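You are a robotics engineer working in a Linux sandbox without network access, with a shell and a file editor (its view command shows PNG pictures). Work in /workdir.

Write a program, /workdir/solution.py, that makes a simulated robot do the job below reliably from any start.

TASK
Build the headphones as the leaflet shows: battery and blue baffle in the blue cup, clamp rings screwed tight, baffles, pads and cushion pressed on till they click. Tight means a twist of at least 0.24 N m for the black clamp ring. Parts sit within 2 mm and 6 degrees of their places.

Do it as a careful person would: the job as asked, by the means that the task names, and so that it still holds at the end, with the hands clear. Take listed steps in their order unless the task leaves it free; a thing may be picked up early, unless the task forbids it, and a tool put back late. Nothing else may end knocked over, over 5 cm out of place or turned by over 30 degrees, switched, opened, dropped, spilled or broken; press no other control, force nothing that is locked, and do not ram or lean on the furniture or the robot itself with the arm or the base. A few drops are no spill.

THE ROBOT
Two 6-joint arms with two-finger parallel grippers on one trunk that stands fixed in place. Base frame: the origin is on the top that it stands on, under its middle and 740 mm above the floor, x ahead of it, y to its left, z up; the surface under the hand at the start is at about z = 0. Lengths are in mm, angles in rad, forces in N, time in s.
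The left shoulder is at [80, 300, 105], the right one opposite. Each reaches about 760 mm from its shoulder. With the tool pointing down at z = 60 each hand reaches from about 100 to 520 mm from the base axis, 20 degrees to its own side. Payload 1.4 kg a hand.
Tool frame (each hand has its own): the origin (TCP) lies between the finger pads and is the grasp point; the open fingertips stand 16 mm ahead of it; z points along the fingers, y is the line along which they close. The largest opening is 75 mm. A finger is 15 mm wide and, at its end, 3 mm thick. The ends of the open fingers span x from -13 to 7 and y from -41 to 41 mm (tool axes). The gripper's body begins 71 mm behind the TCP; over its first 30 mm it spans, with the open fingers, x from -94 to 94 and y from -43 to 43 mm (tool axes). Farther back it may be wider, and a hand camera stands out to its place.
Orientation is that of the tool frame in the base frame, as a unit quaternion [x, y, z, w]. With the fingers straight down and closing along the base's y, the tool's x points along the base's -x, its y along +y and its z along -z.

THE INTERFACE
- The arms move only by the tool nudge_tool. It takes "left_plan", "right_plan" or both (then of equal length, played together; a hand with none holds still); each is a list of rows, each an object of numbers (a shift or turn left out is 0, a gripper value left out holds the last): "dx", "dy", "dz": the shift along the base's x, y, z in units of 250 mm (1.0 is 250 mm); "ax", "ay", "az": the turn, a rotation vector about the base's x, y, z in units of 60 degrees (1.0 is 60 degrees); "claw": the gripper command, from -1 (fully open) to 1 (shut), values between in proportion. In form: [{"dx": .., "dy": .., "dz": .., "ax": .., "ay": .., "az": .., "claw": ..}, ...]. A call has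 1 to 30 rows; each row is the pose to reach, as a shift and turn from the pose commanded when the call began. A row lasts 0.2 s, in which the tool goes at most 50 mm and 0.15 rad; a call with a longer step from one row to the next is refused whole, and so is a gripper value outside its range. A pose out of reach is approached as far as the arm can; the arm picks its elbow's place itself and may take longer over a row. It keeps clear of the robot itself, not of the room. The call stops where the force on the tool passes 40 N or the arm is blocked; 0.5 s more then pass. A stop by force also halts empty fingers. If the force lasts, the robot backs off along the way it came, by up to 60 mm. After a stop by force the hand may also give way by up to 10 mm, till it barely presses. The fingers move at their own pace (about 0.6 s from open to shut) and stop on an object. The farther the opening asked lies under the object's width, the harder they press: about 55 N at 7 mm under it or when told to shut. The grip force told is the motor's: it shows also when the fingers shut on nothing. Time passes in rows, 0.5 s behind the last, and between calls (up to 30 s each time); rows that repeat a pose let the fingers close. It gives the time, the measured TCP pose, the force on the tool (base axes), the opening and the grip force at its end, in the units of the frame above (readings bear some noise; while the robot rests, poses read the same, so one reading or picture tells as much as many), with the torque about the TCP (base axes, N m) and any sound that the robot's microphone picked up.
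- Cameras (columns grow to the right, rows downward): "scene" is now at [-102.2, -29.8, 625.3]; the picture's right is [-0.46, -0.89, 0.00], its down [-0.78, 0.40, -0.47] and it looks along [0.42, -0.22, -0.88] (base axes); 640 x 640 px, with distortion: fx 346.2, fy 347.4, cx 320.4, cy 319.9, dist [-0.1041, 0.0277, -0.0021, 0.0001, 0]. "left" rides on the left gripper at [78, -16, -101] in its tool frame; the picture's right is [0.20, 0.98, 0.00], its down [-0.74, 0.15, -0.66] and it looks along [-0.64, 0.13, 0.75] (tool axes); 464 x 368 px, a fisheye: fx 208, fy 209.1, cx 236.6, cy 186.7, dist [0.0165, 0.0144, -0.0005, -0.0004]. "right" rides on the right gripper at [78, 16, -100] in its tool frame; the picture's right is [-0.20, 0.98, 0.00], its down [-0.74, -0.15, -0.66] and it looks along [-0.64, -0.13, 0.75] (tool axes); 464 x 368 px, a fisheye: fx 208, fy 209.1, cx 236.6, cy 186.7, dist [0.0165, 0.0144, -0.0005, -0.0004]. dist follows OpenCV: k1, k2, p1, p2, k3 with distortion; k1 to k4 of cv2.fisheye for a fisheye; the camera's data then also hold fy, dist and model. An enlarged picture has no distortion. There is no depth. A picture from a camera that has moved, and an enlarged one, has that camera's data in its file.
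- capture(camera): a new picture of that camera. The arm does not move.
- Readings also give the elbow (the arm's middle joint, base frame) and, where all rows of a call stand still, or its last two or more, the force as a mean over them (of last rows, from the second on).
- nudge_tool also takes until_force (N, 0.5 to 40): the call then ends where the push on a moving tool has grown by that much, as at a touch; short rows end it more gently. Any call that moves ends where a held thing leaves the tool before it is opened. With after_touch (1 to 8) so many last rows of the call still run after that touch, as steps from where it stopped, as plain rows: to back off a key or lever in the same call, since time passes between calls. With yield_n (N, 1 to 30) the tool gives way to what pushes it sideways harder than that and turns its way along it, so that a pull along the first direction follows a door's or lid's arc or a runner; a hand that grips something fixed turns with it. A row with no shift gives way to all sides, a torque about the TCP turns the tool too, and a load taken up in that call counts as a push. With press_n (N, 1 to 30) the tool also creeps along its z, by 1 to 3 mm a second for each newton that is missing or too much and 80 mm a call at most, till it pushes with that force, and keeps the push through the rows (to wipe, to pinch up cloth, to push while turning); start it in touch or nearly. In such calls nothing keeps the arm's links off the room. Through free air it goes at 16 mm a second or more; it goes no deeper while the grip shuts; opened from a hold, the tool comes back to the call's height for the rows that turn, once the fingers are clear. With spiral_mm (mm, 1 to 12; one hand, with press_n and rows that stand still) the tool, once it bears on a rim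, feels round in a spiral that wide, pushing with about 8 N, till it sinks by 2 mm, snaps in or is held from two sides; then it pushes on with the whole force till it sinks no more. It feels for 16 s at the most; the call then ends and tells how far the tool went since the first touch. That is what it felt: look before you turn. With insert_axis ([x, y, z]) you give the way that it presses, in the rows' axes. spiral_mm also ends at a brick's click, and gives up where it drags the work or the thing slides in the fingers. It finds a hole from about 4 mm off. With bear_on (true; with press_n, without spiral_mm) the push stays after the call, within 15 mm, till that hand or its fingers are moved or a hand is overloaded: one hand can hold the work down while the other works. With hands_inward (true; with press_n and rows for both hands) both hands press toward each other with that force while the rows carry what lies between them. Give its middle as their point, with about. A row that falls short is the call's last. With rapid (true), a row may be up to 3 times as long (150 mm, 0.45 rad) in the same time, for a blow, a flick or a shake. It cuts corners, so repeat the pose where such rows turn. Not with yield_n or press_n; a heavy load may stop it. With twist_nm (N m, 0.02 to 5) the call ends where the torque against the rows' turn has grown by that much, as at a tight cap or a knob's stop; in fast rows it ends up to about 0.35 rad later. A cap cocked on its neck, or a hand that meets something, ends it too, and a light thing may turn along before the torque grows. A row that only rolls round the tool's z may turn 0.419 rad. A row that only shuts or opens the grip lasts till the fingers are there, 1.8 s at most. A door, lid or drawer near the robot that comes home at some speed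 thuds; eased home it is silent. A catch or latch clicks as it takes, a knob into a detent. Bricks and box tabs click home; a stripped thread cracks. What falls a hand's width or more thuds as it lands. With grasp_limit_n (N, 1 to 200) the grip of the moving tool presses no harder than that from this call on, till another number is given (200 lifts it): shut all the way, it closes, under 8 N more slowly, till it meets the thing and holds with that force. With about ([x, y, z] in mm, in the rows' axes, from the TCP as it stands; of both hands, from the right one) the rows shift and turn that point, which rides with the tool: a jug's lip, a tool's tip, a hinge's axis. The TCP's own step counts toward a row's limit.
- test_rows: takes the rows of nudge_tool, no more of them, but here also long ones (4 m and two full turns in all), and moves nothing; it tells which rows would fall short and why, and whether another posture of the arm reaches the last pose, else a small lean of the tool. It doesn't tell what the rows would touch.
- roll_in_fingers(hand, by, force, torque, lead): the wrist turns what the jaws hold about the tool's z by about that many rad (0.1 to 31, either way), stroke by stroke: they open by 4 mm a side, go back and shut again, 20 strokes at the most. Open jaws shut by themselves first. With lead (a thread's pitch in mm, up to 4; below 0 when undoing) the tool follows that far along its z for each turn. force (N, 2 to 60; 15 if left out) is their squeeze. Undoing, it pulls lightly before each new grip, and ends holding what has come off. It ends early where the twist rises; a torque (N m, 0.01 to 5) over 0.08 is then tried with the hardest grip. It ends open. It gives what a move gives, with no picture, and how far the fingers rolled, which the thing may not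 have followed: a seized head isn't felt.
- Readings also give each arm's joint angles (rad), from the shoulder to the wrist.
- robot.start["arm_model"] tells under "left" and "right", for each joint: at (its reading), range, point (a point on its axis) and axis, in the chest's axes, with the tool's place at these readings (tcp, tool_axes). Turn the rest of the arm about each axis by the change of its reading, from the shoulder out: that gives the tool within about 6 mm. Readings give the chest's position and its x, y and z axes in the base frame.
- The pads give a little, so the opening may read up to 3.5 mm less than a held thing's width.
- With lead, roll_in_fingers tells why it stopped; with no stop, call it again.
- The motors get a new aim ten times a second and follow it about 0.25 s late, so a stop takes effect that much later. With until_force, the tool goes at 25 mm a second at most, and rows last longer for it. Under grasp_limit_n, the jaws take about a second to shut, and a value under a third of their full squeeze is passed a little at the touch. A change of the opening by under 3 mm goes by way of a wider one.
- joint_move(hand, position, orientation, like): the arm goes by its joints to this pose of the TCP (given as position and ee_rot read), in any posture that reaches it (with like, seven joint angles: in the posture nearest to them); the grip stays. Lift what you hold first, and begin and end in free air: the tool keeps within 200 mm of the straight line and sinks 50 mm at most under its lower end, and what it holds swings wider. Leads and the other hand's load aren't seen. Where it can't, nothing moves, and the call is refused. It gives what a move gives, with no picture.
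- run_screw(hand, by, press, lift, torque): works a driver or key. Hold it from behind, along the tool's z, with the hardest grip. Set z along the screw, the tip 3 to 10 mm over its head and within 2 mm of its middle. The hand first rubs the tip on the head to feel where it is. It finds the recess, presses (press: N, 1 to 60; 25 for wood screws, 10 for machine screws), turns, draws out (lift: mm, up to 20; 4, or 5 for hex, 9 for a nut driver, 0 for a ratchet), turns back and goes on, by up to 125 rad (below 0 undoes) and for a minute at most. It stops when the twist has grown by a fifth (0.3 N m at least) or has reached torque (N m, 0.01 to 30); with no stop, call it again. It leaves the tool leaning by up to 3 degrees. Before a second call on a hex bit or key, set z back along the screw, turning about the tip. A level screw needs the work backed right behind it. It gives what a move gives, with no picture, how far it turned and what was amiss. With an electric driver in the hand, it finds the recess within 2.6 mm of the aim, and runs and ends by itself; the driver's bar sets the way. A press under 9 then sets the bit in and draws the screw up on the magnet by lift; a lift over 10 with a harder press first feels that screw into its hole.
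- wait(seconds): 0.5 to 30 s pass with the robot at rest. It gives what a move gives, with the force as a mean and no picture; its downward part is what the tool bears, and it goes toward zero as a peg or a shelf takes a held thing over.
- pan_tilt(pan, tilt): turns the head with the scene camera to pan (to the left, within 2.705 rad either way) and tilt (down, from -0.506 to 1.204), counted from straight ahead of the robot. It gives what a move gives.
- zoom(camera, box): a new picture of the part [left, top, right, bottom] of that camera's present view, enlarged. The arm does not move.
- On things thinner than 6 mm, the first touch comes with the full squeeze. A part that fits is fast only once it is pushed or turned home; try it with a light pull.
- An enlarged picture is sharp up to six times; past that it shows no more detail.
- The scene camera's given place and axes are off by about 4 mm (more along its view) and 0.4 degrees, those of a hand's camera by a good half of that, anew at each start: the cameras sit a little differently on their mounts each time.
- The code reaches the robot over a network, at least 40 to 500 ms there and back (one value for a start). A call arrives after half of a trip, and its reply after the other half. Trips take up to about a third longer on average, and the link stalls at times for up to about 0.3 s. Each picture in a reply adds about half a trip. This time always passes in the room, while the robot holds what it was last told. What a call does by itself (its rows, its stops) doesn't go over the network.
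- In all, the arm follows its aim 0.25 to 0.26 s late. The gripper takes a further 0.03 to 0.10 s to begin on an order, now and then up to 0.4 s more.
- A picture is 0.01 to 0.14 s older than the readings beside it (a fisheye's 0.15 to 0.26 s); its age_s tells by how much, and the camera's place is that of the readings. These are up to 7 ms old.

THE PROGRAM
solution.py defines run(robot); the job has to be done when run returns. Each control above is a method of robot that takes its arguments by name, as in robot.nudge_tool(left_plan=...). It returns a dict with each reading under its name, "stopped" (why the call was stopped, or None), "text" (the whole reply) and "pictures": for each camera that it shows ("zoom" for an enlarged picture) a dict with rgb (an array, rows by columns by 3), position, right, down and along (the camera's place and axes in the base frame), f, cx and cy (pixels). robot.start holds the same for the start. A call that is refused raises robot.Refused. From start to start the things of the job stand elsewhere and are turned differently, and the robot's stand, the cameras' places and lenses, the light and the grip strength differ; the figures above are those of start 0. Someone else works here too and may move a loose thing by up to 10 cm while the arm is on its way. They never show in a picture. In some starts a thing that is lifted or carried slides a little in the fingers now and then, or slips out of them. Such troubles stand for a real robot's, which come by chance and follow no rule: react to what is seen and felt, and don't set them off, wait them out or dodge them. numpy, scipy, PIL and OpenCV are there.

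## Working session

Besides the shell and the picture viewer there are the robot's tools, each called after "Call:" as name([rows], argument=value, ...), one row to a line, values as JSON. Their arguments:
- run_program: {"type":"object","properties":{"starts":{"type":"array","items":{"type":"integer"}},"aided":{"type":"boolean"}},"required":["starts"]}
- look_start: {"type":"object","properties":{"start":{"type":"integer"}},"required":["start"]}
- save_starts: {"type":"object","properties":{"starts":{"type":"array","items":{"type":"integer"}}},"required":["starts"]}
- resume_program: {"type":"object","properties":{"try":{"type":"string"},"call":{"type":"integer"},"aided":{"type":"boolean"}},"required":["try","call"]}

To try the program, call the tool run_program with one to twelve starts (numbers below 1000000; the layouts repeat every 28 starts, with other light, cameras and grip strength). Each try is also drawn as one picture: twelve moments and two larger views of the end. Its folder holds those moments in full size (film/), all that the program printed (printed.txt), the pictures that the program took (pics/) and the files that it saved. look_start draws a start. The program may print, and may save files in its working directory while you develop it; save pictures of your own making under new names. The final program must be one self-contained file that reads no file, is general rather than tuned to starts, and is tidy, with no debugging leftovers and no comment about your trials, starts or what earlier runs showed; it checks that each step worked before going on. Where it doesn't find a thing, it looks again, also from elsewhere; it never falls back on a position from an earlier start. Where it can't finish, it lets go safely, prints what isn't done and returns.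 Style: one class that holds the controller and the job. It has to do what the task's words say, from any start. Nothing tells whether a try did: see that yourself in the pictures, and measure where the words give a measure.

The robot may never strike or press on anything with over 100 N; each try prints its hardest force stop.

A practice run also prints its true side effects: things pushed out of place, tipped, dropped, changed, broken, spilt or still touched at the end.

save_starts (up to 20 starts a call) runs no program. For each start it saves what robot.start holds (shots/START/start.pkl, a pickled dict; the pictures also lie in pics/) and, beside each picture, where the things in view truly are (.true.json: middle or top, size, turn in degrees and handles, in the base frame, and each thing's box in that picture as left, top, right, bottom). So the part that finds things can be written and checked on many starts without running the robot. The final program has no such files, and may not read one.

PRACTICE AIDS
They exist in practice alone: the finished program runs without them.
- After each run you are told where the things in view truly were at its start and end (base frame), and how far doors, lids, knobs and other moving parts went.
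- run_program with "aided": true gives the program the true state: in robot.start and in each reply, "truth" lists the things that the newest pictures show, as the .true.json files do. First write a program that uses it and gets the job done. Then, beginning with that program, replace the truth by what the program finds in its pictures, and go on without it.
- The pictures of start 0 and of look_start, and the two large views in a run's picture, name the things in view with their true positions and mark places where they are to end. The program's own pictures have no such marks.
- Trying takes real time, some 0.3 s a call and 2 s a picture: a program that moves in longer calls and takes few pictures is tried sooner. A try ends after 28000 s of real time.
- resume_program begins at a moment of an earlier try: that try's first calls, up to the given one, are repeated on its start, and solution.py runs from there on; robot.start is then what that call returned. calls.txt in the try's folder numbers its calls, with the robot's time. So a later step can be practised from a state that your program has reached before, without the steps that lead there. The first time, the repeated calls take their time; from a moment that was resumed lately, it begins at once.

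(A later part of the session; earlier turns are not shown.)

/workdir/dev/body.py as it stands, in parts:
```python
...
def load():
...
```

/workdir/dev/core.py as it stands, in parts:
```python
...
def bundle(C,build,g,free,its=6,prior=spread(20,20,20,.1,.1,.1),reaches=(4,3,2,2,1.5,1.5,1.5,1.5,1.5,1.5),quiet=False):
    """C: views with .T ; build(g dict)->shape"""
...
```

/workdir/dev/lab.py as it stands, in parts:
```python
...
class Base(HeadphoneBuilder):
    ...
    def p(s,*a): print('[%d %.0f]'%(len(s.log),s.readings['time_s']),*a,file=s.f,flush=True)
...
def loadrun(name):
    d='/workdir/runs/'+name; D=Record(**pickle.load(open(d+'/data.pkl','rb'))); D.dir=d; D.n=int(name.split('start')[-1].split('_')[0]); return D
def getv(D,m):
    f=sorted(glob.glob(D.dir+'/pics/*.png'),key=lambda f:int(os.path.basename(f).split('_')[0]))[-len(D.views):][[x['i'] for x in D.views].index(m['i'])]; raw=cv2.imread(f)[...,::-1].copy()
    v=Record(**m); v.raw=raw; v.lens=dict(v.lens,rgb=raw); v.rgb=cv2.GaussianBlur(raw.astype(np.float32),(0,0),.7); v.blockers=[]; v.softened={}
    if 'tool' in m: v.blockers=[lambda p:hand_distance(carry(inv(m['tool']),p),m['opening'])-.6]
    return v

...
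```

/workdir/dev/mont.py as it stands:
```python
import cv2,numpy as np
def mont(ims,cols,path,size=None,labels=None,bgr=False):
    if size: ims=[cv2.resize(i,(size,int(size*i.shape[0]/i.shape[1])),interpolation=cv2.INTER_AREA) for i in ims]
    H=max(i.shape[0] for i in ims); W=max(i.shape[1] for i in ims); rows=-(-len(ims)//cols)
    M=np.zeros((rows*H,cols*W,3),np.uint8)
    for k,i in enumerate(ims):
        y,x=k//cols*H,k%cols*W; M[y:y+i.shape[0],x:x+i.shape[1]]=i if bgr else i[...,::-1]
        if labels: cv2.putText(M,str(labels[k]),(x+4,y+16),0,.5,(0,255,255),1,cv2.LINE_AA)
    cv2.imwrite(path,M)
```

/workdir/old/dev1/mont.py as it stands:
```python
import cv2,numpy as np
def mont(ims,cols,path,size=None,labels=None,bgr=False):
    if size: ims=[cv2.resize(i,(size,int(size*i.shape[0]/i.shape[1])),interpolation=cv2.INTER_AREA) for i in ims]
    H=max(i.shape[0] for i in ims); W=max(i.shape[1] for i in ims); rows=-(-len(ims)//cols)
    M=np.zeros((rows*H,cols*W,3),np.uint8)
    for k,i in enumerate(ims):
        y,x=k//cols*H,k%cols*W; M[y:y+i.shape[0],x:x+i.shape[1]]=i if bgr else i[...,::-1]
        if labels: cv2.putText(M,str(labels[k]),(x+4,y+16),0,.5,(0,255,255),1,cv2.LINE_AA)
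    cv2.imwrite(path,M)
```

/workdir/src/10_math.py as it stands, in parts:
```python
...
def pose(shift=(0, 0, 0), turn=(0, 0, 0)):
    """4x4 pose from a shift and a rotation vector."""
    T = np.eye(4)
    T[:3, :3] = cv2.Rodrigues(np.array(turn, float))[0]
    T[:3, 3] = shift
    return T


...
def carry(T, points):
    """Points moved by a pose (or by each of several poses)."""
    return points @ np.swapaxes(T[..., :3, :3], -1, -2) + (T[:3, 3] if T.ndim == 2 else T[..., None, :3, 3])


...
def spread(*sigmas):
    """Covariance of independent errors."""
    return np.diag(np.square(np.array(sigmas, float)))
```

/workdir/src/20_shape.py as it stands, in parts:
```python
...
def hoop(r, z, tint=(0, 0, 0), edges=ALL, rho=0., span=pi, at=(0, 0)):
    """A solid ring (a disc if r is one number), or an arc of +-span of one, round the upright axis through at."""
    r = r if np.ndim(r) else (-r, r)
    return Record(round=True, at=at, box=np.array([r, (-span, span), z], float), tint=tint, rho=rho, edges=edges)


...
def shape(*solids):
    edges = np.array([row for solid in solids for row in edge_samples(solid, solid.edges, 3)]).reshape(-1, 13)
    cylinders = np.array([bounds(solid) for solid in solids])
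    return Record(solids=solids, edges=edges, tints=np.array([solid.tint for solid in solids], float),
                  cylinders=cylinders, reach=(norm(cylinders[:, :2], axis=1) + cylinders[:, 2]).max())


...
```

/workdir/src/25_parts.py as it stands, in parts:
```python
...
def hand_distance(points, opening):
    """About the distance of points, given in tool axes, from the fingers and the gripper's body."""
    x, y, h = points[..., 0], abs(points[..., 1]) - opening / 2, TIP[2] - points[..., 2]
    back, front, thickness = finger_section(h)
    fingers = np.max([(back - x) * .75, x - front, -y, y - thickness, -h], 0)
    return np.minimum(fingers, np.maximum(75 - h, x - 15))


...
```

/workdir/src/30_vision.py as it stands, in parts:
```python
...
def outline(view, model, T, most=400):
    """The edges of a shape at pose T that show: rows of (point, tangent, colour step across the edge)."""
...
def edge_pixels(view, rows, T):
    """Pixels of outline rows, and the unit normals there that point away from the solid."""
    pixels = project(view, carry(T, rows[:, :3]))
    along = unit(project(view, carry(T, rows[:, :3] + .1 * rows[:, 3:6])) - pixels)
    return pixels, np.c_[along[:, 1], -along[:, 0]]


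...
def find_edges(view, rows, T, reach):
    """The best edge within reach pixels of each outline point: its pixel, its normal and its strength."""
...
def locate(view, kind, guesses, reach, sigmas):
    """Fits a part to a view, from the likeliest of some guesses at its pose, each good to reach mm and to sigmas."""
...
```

View /tmp/a.png

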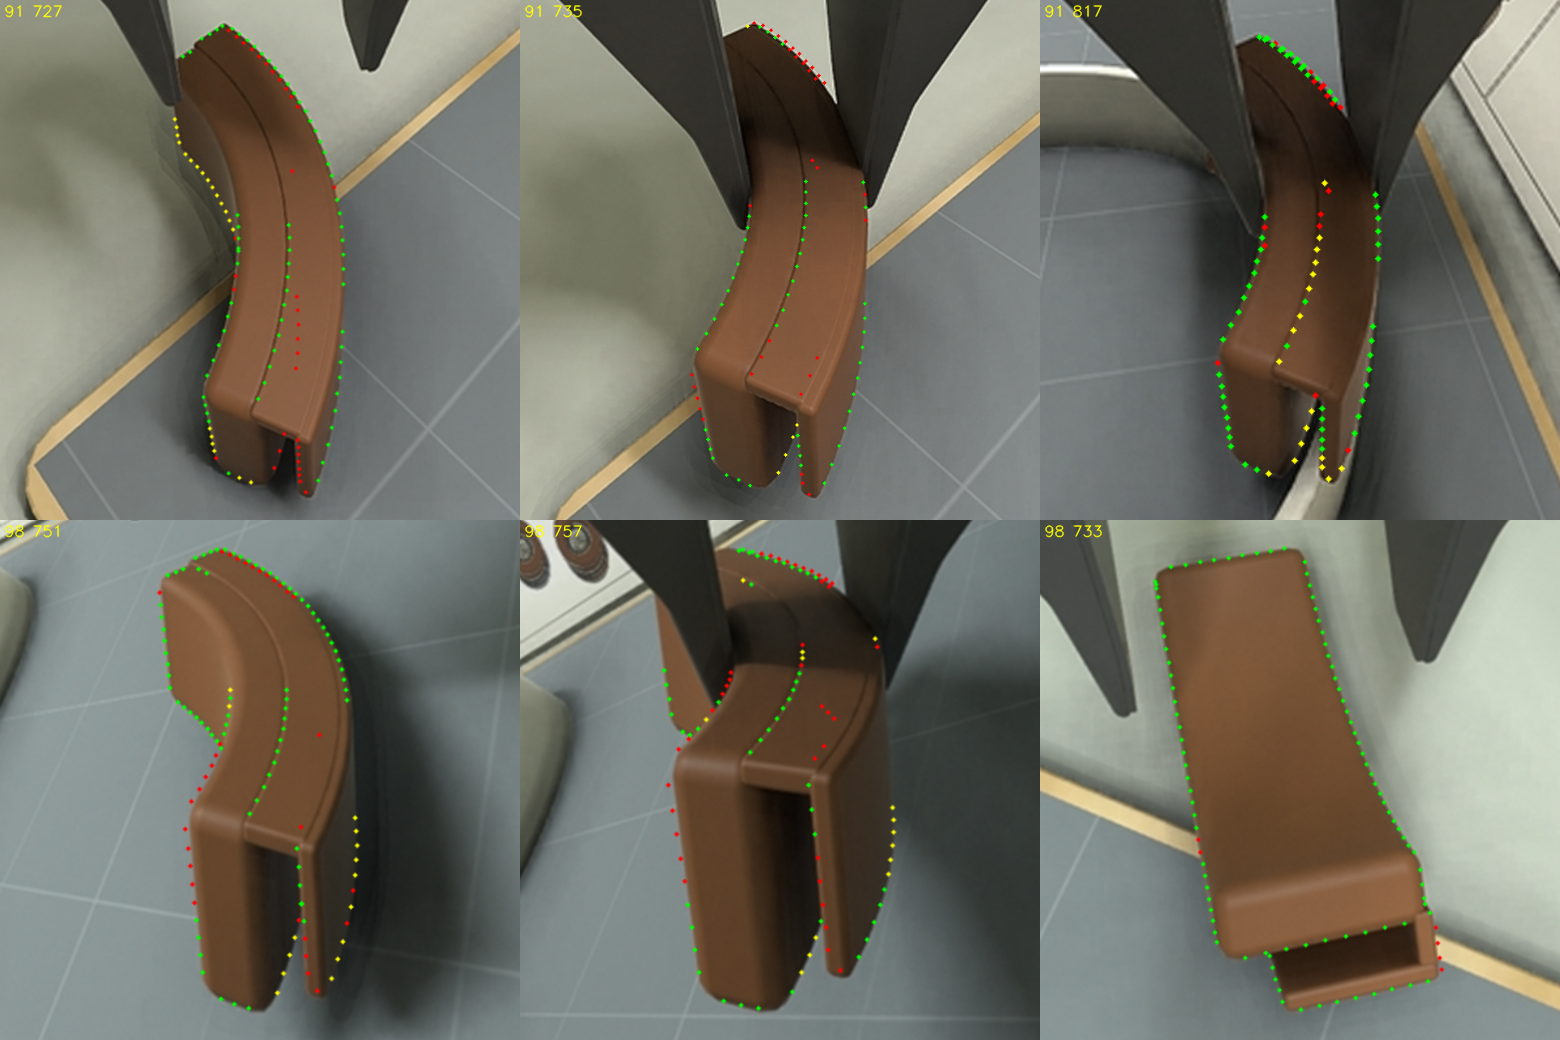

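```bash
cd /workdir; sed -n 22,48p dev/core.py; cat > /tmp/t.py <<'E'
from lab import *
LAY=pickle.load(open('/workdir/dev/layouts.pkl','rb'))
print([t for k,t in LAY[0][1] if k=='cushion'])
for k in (86,89,98,91,105,95,101,96,100,110):
    D=loadrun('031_start%d'%k); out=[]
    for m in D.views:
        if m.get('name')=='cushion':
            v=getv(D,m); f=fit(v,KINDS['cushion'].model,m['found'],spread(1,1,1,.01,.01,.01),(2,1.5)); out.append('%d%s:%.0f/%.2f'%(m['i'],m['fn'][0],np.degrees(np.arctan2(-m['found'][2,0],m['found'][2,2])),f.score))
    print(k,*out)
E
PYTHONPATH=$PYTHONPATH:dev python3 /tmp/t.py
```

```text
def bundle(C,build,g,free,its=6,prior=spread(20,20,20,.1,.1,.1),reaches=(4,3,2,2,1.5,1.5,1.5,1.5,1.5,1.5),quiet=False):
    """C: views with .T ; build(g dict)->shape"""
    g=dict(g); ng=len(free); h=np.array([.01]*3+[1e-4]*3)
    def pts(m,v,T,idx,flip):
        e=m.edges[idx]; sight=unit(e[:,:3]-carry(inv(T),v.pose[:3,3])); side=unit(np.cross(e[:,3:6],sight))*flip
        return e[:,:3]+e[:,12:13]*side
    for it in range(its):
        n=ng+6*len(C); A=np.zeros((n,n)); B=np.zeros(n); rs=[]; m=build(g); ms=[]
        for k in free:
            for d in(.002,-.002,.0002,-.0002):
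                mm=build({**g,k:g[k]+d})
                if len(mm.edges)==len(m.edges): break
            ms.append((mm,d))
        for k,v in enumerate(C):
            T=v.T; rows=outline(v,m,T,2000); U,N,ok=find_edges(v,rows,T,reaches[it]); ok=ok>1.5; rows,U,N=rows[ok],U[ok],N[ok]
            e=m.edges; sight=unit(e[:,:3]-carry(inv(T),v.pose[:3,3])); side=unit(np.cross(e[:,3:6],sight)); fl=np.where(dot(side,e[:,6:9]+e[:,9:12])<0,-1,1)[:,None]
            from scipy.spatial import cKDTree
            idx=cKDTree(e[:,:3]+e[:,12:13]*side*fl).query(rows[:,:3])[1]
            f=lambda x,mm:dot(project(v,carry(T@pose(x[:3],x[3:]),pts(mm,v,T,idx,fl[idx])))-U,N)
            z=np.zeros(6); r=f(z,m); J=np.stack([(f(z,mm)-r)/d for mm,d in ms]+[(f(np.eye(6)[j]*h[j],m)-r)/h[j] for j in range(6)],1)
            w=1/(1+(r/max(reaches[it]/3,.5))**2); I=np.r_[:ng,ng+6*k:ng+6*k+6]
            A[np.ix_(I,I)]+=J.T@(J*w[:,None]); B[I]+=J.T@(w*r); rs.append(r)
        A+=np.diag(np.r_[np.ones(ng)*2,np.tile(1/np.diag(prior),len(C))]); x=-np.linalg.solve(A,B)
        for j,k in enumerate(free): g[k]+=x[j]
        for k,v in enumerate(C): v.T=v.T@pose(x[ng+6*k:ng+6*k+3],x[ng+6*k+3:ng+6*k+6])
    sd=np.sqrt(np.diag(inv(A))[:ng])
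    print(', '.join('%s=%.2f(%.2f)'%(k,g[k],s) for k,s in zip(free,sd)),'med',np.median(abs(np.concatenate(rs))).round(3)); return g
[{'name': 'headband cushion', 'centre': [304.0, -621.0, 28.0], 'size': [96.0, 31.0, 31.0], 'yaw': -147.0, 'tilt': 0, 'foot_top_z': [12.0, 43.0]}]
86 678s:93/0.85 680s:95/0.58 685p:93/0.68 707s:92/0.92 710s:92/0.87 712s:92/0.74 716p:91/0.91 742s:91/0.84 745s:90/0.75 747s:90/0.77 751p:90/0.70 775s:89/0.73 777s:89/0.74 782p:90/0.69 810s:90/0.62 814s:93/0.53 816s:94/0.61
89 631s:89/0.89 634s:89/0.88 636s:89/0.85 640p:89/0.61 664s:90/0.68 667s:90/0.89 669s:91/0.82 674p:91/0.60 698s:91/0.82 700s:91/0.78 706p:91/0.78 732s:93/0.82 734s:92/0.94 738p:93/0.69 753s:92/0.76 760s:93/0.76 762s:91/0.93 768p:92/0.78 794s:90/0.94 796s:92/0.74 801p:90/0.96 816s:91/0.63 823s:93/0.78 825s:91/0.91 830p:92/0.73 844s:92/0.73 851s:93/0.71 853s:91/0.94 858p:93/0.79
98 731s:89/0.94 733s:89/0.94 739p:87/0.82 751s:43/0.67 753s:43/0.65 757p:44/0.56
91 722s:-0/0.62 727s:-0/0.66 729s:-0/0.60 735p:-1/0.63 753s:-1/0.71 755s:-1/0.71 761p:-2/0.60 779s:-1/0.74 781s:-1/0.71 785p:-1/0.64 803s:-0/0.68 805s:-1/0.71 810p:1/0.63
105 700s:91/0.86 703s:91/0.91 705s:91/0.90 709p:90/0.70 727s:90/0.86 730s:89/0.89 732s:89/0.88 737p:89/0.74 749s:44/0.60 751s:43/0.59 757p:43/0.62 778s:-0/0.65 780s:-0/0.61 786p:-3/0.60
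95 696s:90/0.69 698s:90/0.69 709s:91/0.75 712s:91/0.74 715s:91/0.71 717s:91/0.70 722p:105/0.06 740s:92/0.78 743s:91/0.92 745s:91/0.95 750p:91/0.94 762s:44/0.52 764s:44/0.59 770p:45/0.58
101 684s:85/0.74 686s:86/0.56 692p:85/0.63 704s:90/0.92 707s:90/0.92 709s:90/0.87 713p:90/0.95 725s:90/0.74 729s:92/0.82 731s:91/0.88 735p:91/0.90 747s:91/0.71 751s:92/0.83 753s:91/0.94 759p:90/0.91 771s:44/0.54 773s:44/0.55 777p:44/0.49
96 660s:0/0.79 663s:-0/0.65 665s:-0/0.62 671p:14/0.60 687s:-0/0.74 689s:-0/0.67 695p:1/0.60
100 670s:91/0.50 674s:90/0.59 700s:94/0.54 704s:93/0.47 714s:90/0.59 716s:89/0.56
110 673s:97/0.88 675s:97/0.89 681p:97/0.62 705s:90/0.91 707s:89/0.90 713p:88/0.78 748s:93/0.48 750s:94/0.52 755p:95/0.38 781s:5/0.46
```

```bash
cd /workdir; cat > /tmp/t.py <<'E'
from lab import *
K=KINDS['cushion']; C=[]
def mk(g):
    A=dict(at=(-80.3,0))
    return shape(hoop((g['p0'],g['p1']),(0,g['pz']),BROWN,rho=g['pr'],span=g['ps'],**A),hoop((g['w0'],g['w1']),(g['wb'],g['wz']),BROWN,rho=g['wr'],span=g['ws'],**A),hoop((g['t0'],g['t1']),(g['tb'],g['tz']),BROWN,rho=g['tr'],span=g['ts'],**A))
g=dict(p0=67.3,p1=77.8,pz=30.2,pr=2.1,ps=.584,w0=83.9,w1=86.5,wb=7.8,wz=31,wr=.9,ws=.584,t0=76.8,t1=85.5,tb=28,tz=31,tr=.9,ts=.584)
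for k,ii in ((86,(678,707,710,716,742)),(89,(631,667,734,794,801,853)),(98,(731,733,739,751,753,757)),(91,(722,727,729,753,755,779,803,805,810)),(105,(700,703,730,749,751,757,778,780,786)),(95,(743,750,762,764,770)),(101,(704,713,725,747,771,773)),(96,(660,663,665,687,689,695)),(110,(673,705)),(100,(670,674,678,704,706,714,716))):
    D=loadrun('031_start%d'%k)
    for i in ii:
        m=[m for m in D.views if m['i']==i][0]; v=getv(D,m)
        if k==100:
            G=[pose((539,-225,15))@yaw(a)@pose(turn=(0,-pi/2,0))@pose(-K.middle) for a in np.arange(24)*pi/12]
            f=locate(v,K,G,14,(5,5,4,.06,.06,.15)); v.T=f.pose; print(i,'%.2f'%f.score,carry(f.pose,K.middle).round(1))
        else: v.T=m['found']
        C.append(v)
pickle.dump([(v.T) for v in C],open('/tmp/T.pkl','wb'))
sc=lambda m:np.round([fit(v,m,v.T,spread(1,1,1,.01,.01,.01),(2,1.5)).score for v in C],2)
print(sc(K.model).mean())
g=bundle(C,mk,g,[k for k in g if k not in('w1','wz')],its=8,reaches=(4,3,3,2,2,2,1.5,1.5)); s=sc(mk(g)); print(s.mean(),s)
pickle.dump((g,[(v.lens,v.pose,v.T,v.tool,v.opening) for v in C]),open('/tmp/cush.pkl','wb'))
E
time PYTHONPATH=$PYTHONPATH:dev python3 /tmp/t.py
```

```text
670 0.95 [ 539.2 -235.2   10.3]
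674 0.79 [ 538.6 -226.4   10.1]
678 0.86 [ 538.8 -233.3   11.6]
704 0.91 [ 539.5 -233.6   11. ]
706 0.93 [ 540.4 -235.    11.4]
714 0.94 [ 540.4 -235.7   10.9]
716 0.93 [ 540.6 -235.    10.8]
0.7714754098360654
p0=67.30(0.04), p1=78.21(0.05), pz=30.53(0.03), pr=2.63(0.12), ps=0.58(0.00), w0=83.48(0.06), wb=7.90(0.03), wr=1.26(0.11), ws=0.59(0.00), t0=76.45(0.04), t1=86.43(0.03), tb=28.30(0.06), tz=31.00(0.02), tr=1.08(0.09), ts=0.59(0.00) med 0.161
0.8667213114754098 [0.96 0.93 0.94 0.94 0.86 0.96 0.96 0.98 0.92 0.93 0.96 0.96 0.97 0.9  0.81 0.8  0.77 0.76 0.8  0.72 0.91 0.87 0.91 0.9  0.88 0.85 0.9  0.95 0.99 0.82 0.81 0.86 0.73 0.73 0.65 0.97 0.96 0.76 0.73 0.72 0.96 0.97 0.87
 0.85 0.7  0.67 0.85 0.81 0.7  0.88 0.84 0.8  0.91 0.96 0.93 0.68 0.9  0.96 0.97 0.96 0.97]
real	0m14.110s
user	0m13.374s
sys	0m1.552s
```

```bash
cd /workdir; cat > /tmp/t.py <<'E'
from lab import *
from mont import mont
g,C=pickle.load(open('/tmp/cush.pkl','rb')); print({k:round(float(x),3) for k,x in g.items() if k[1]=='s'})
A=dict(at=(-80.3,0))
M=shape(hoop((67.3,78.2),(0,30.5),BROWN,rho=2.6,span=g['ps'],**A),hoop((83.5,86.5),(7.9,31),BROWN,rho=1.2,span=g['ws'],**A),hoop((76.45,86.45),(28.3,31),BROWN,rho=1.1,span=g['ts'],**A))
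def marks(v,model,T):
    rows=outline(v,model,T); f,n,s=find_edges(v,rows,T,2); p,_=edge_pixels(v,rows,T); im=cv2.resize(v.raw,None,fx=2,fy=2,interpolation=cv2.INTER_CUBIC); ok=abs(dot(f-p,n))<.8
    for a,b,c in zip(p,s,ok): cv2.circle(im,tuple((a*2+.5).round().astype(int).tolist()),2,(0,255,0) if c and b>5 else (255,255,0) if c and b>1.5 else (255,0,0),-1)
    lo=np.maximum(p.min(0)*2-30,0).astype(int); hi=(p.max(0)*2+30).astype(int); w=max(hi-lo); c=(lo+hi)//2; im=cv2.getRectSubPix(im,(int(w),int(w)),tuple(c.astype(float).tolist()))
    return cv2.resize(im[::-1,::-1],(500,500))
ims=[]
for j in (15,39,44):
    lens,P,T,tool,op=C[j]; v=Record(lens=lens,pose=P,raw=lens['rgb'],rgb=cv2.GaussianBlur(lens['rgb'].astype(np.float32),(0,0),.7),softened={},blockers=[lambda p:hand_distance(carry(inv(tool),p),op)-.6]); ims.append(marks(v,M,T))
mont(ims,3,'/tmp/a.png',size=500)
E
PYTHONPATH=$PYTHONPATH:dev python3 /tmp/t.py
```

```text
{'ps': 0.581, 'ws': 0.587, 'ts': 0.585}
```

View /tmp/a.png

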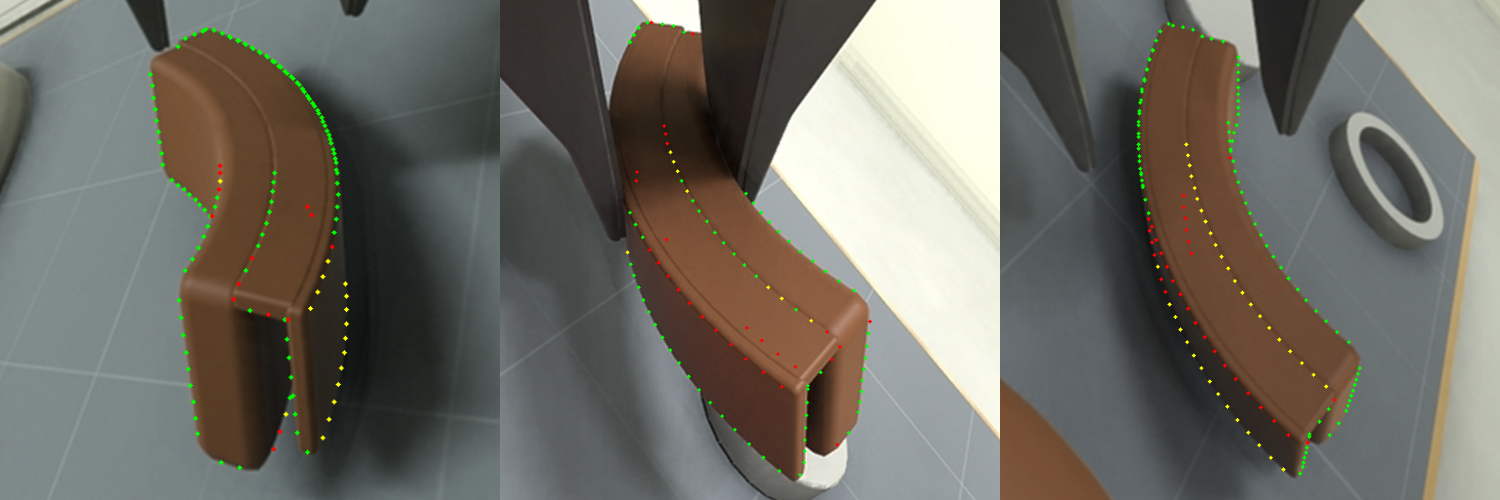

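```bash
cd /workdir && wc -l src/*.py && ls dev runs | head -120
```

```text
   90 src/10_math.py
   86 src/20_shape.py
  185 src/25_parts.py
  191 src/30_vision.py
   59 src/40_kin.py
  174 src/50_arm.py
  254 src/60_plan.py
  167 src/70_look.py
  121 src/80_find.py
  279 src/90_job.py
 1606 total
dev:
__pycache__
body.py
core.py
dbg.py
ed.py
exp20.py
exp27.py
exp30.py
fake.py
fk
lab.py
layouts.pkl
lg
mont.py
offl.py
seated.py
st
stub.py
truths.py
tsurvey.py
vm.py

runs:
003_start1
004_start2
005_start3
005_start4
006_start14
006_start2
006_start20
006_start22
006_start23
006_start7
007_start4
007_start7
008_start0
008_start2
008_start9
009_start0
009_start2
009_start4
009_start9
010_start18
010_start20
011_start20
012_start20
013_start20
014_start20
015_start20
016_start20
017_start20
018_start20
019_start20
020_start20
021_start20
022_start20
023_start20
024_start28
024_start30
024_start33
024_start35
024_start39
024_start42
024_start45
024_start49
024_start50
024_start54
025_start46
025_start48
026_start36
026_start41
026_start46
026_start47
026_start48
026_start53
027_start41
027_start46
027_start48
027_start53
028_start36
028_start41
028_start46
028_start47
028_start48
028_start53
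029_start56
029_start58
029_start59
029_start61
029_start63
029_start70
030_start20
030_start21
030_start3
031_start100
031_start101
031_start105
031_start108
031_start110
031_start86
031_start87
031_start89
031_start91
031_start95
031_start96
031_start98
```

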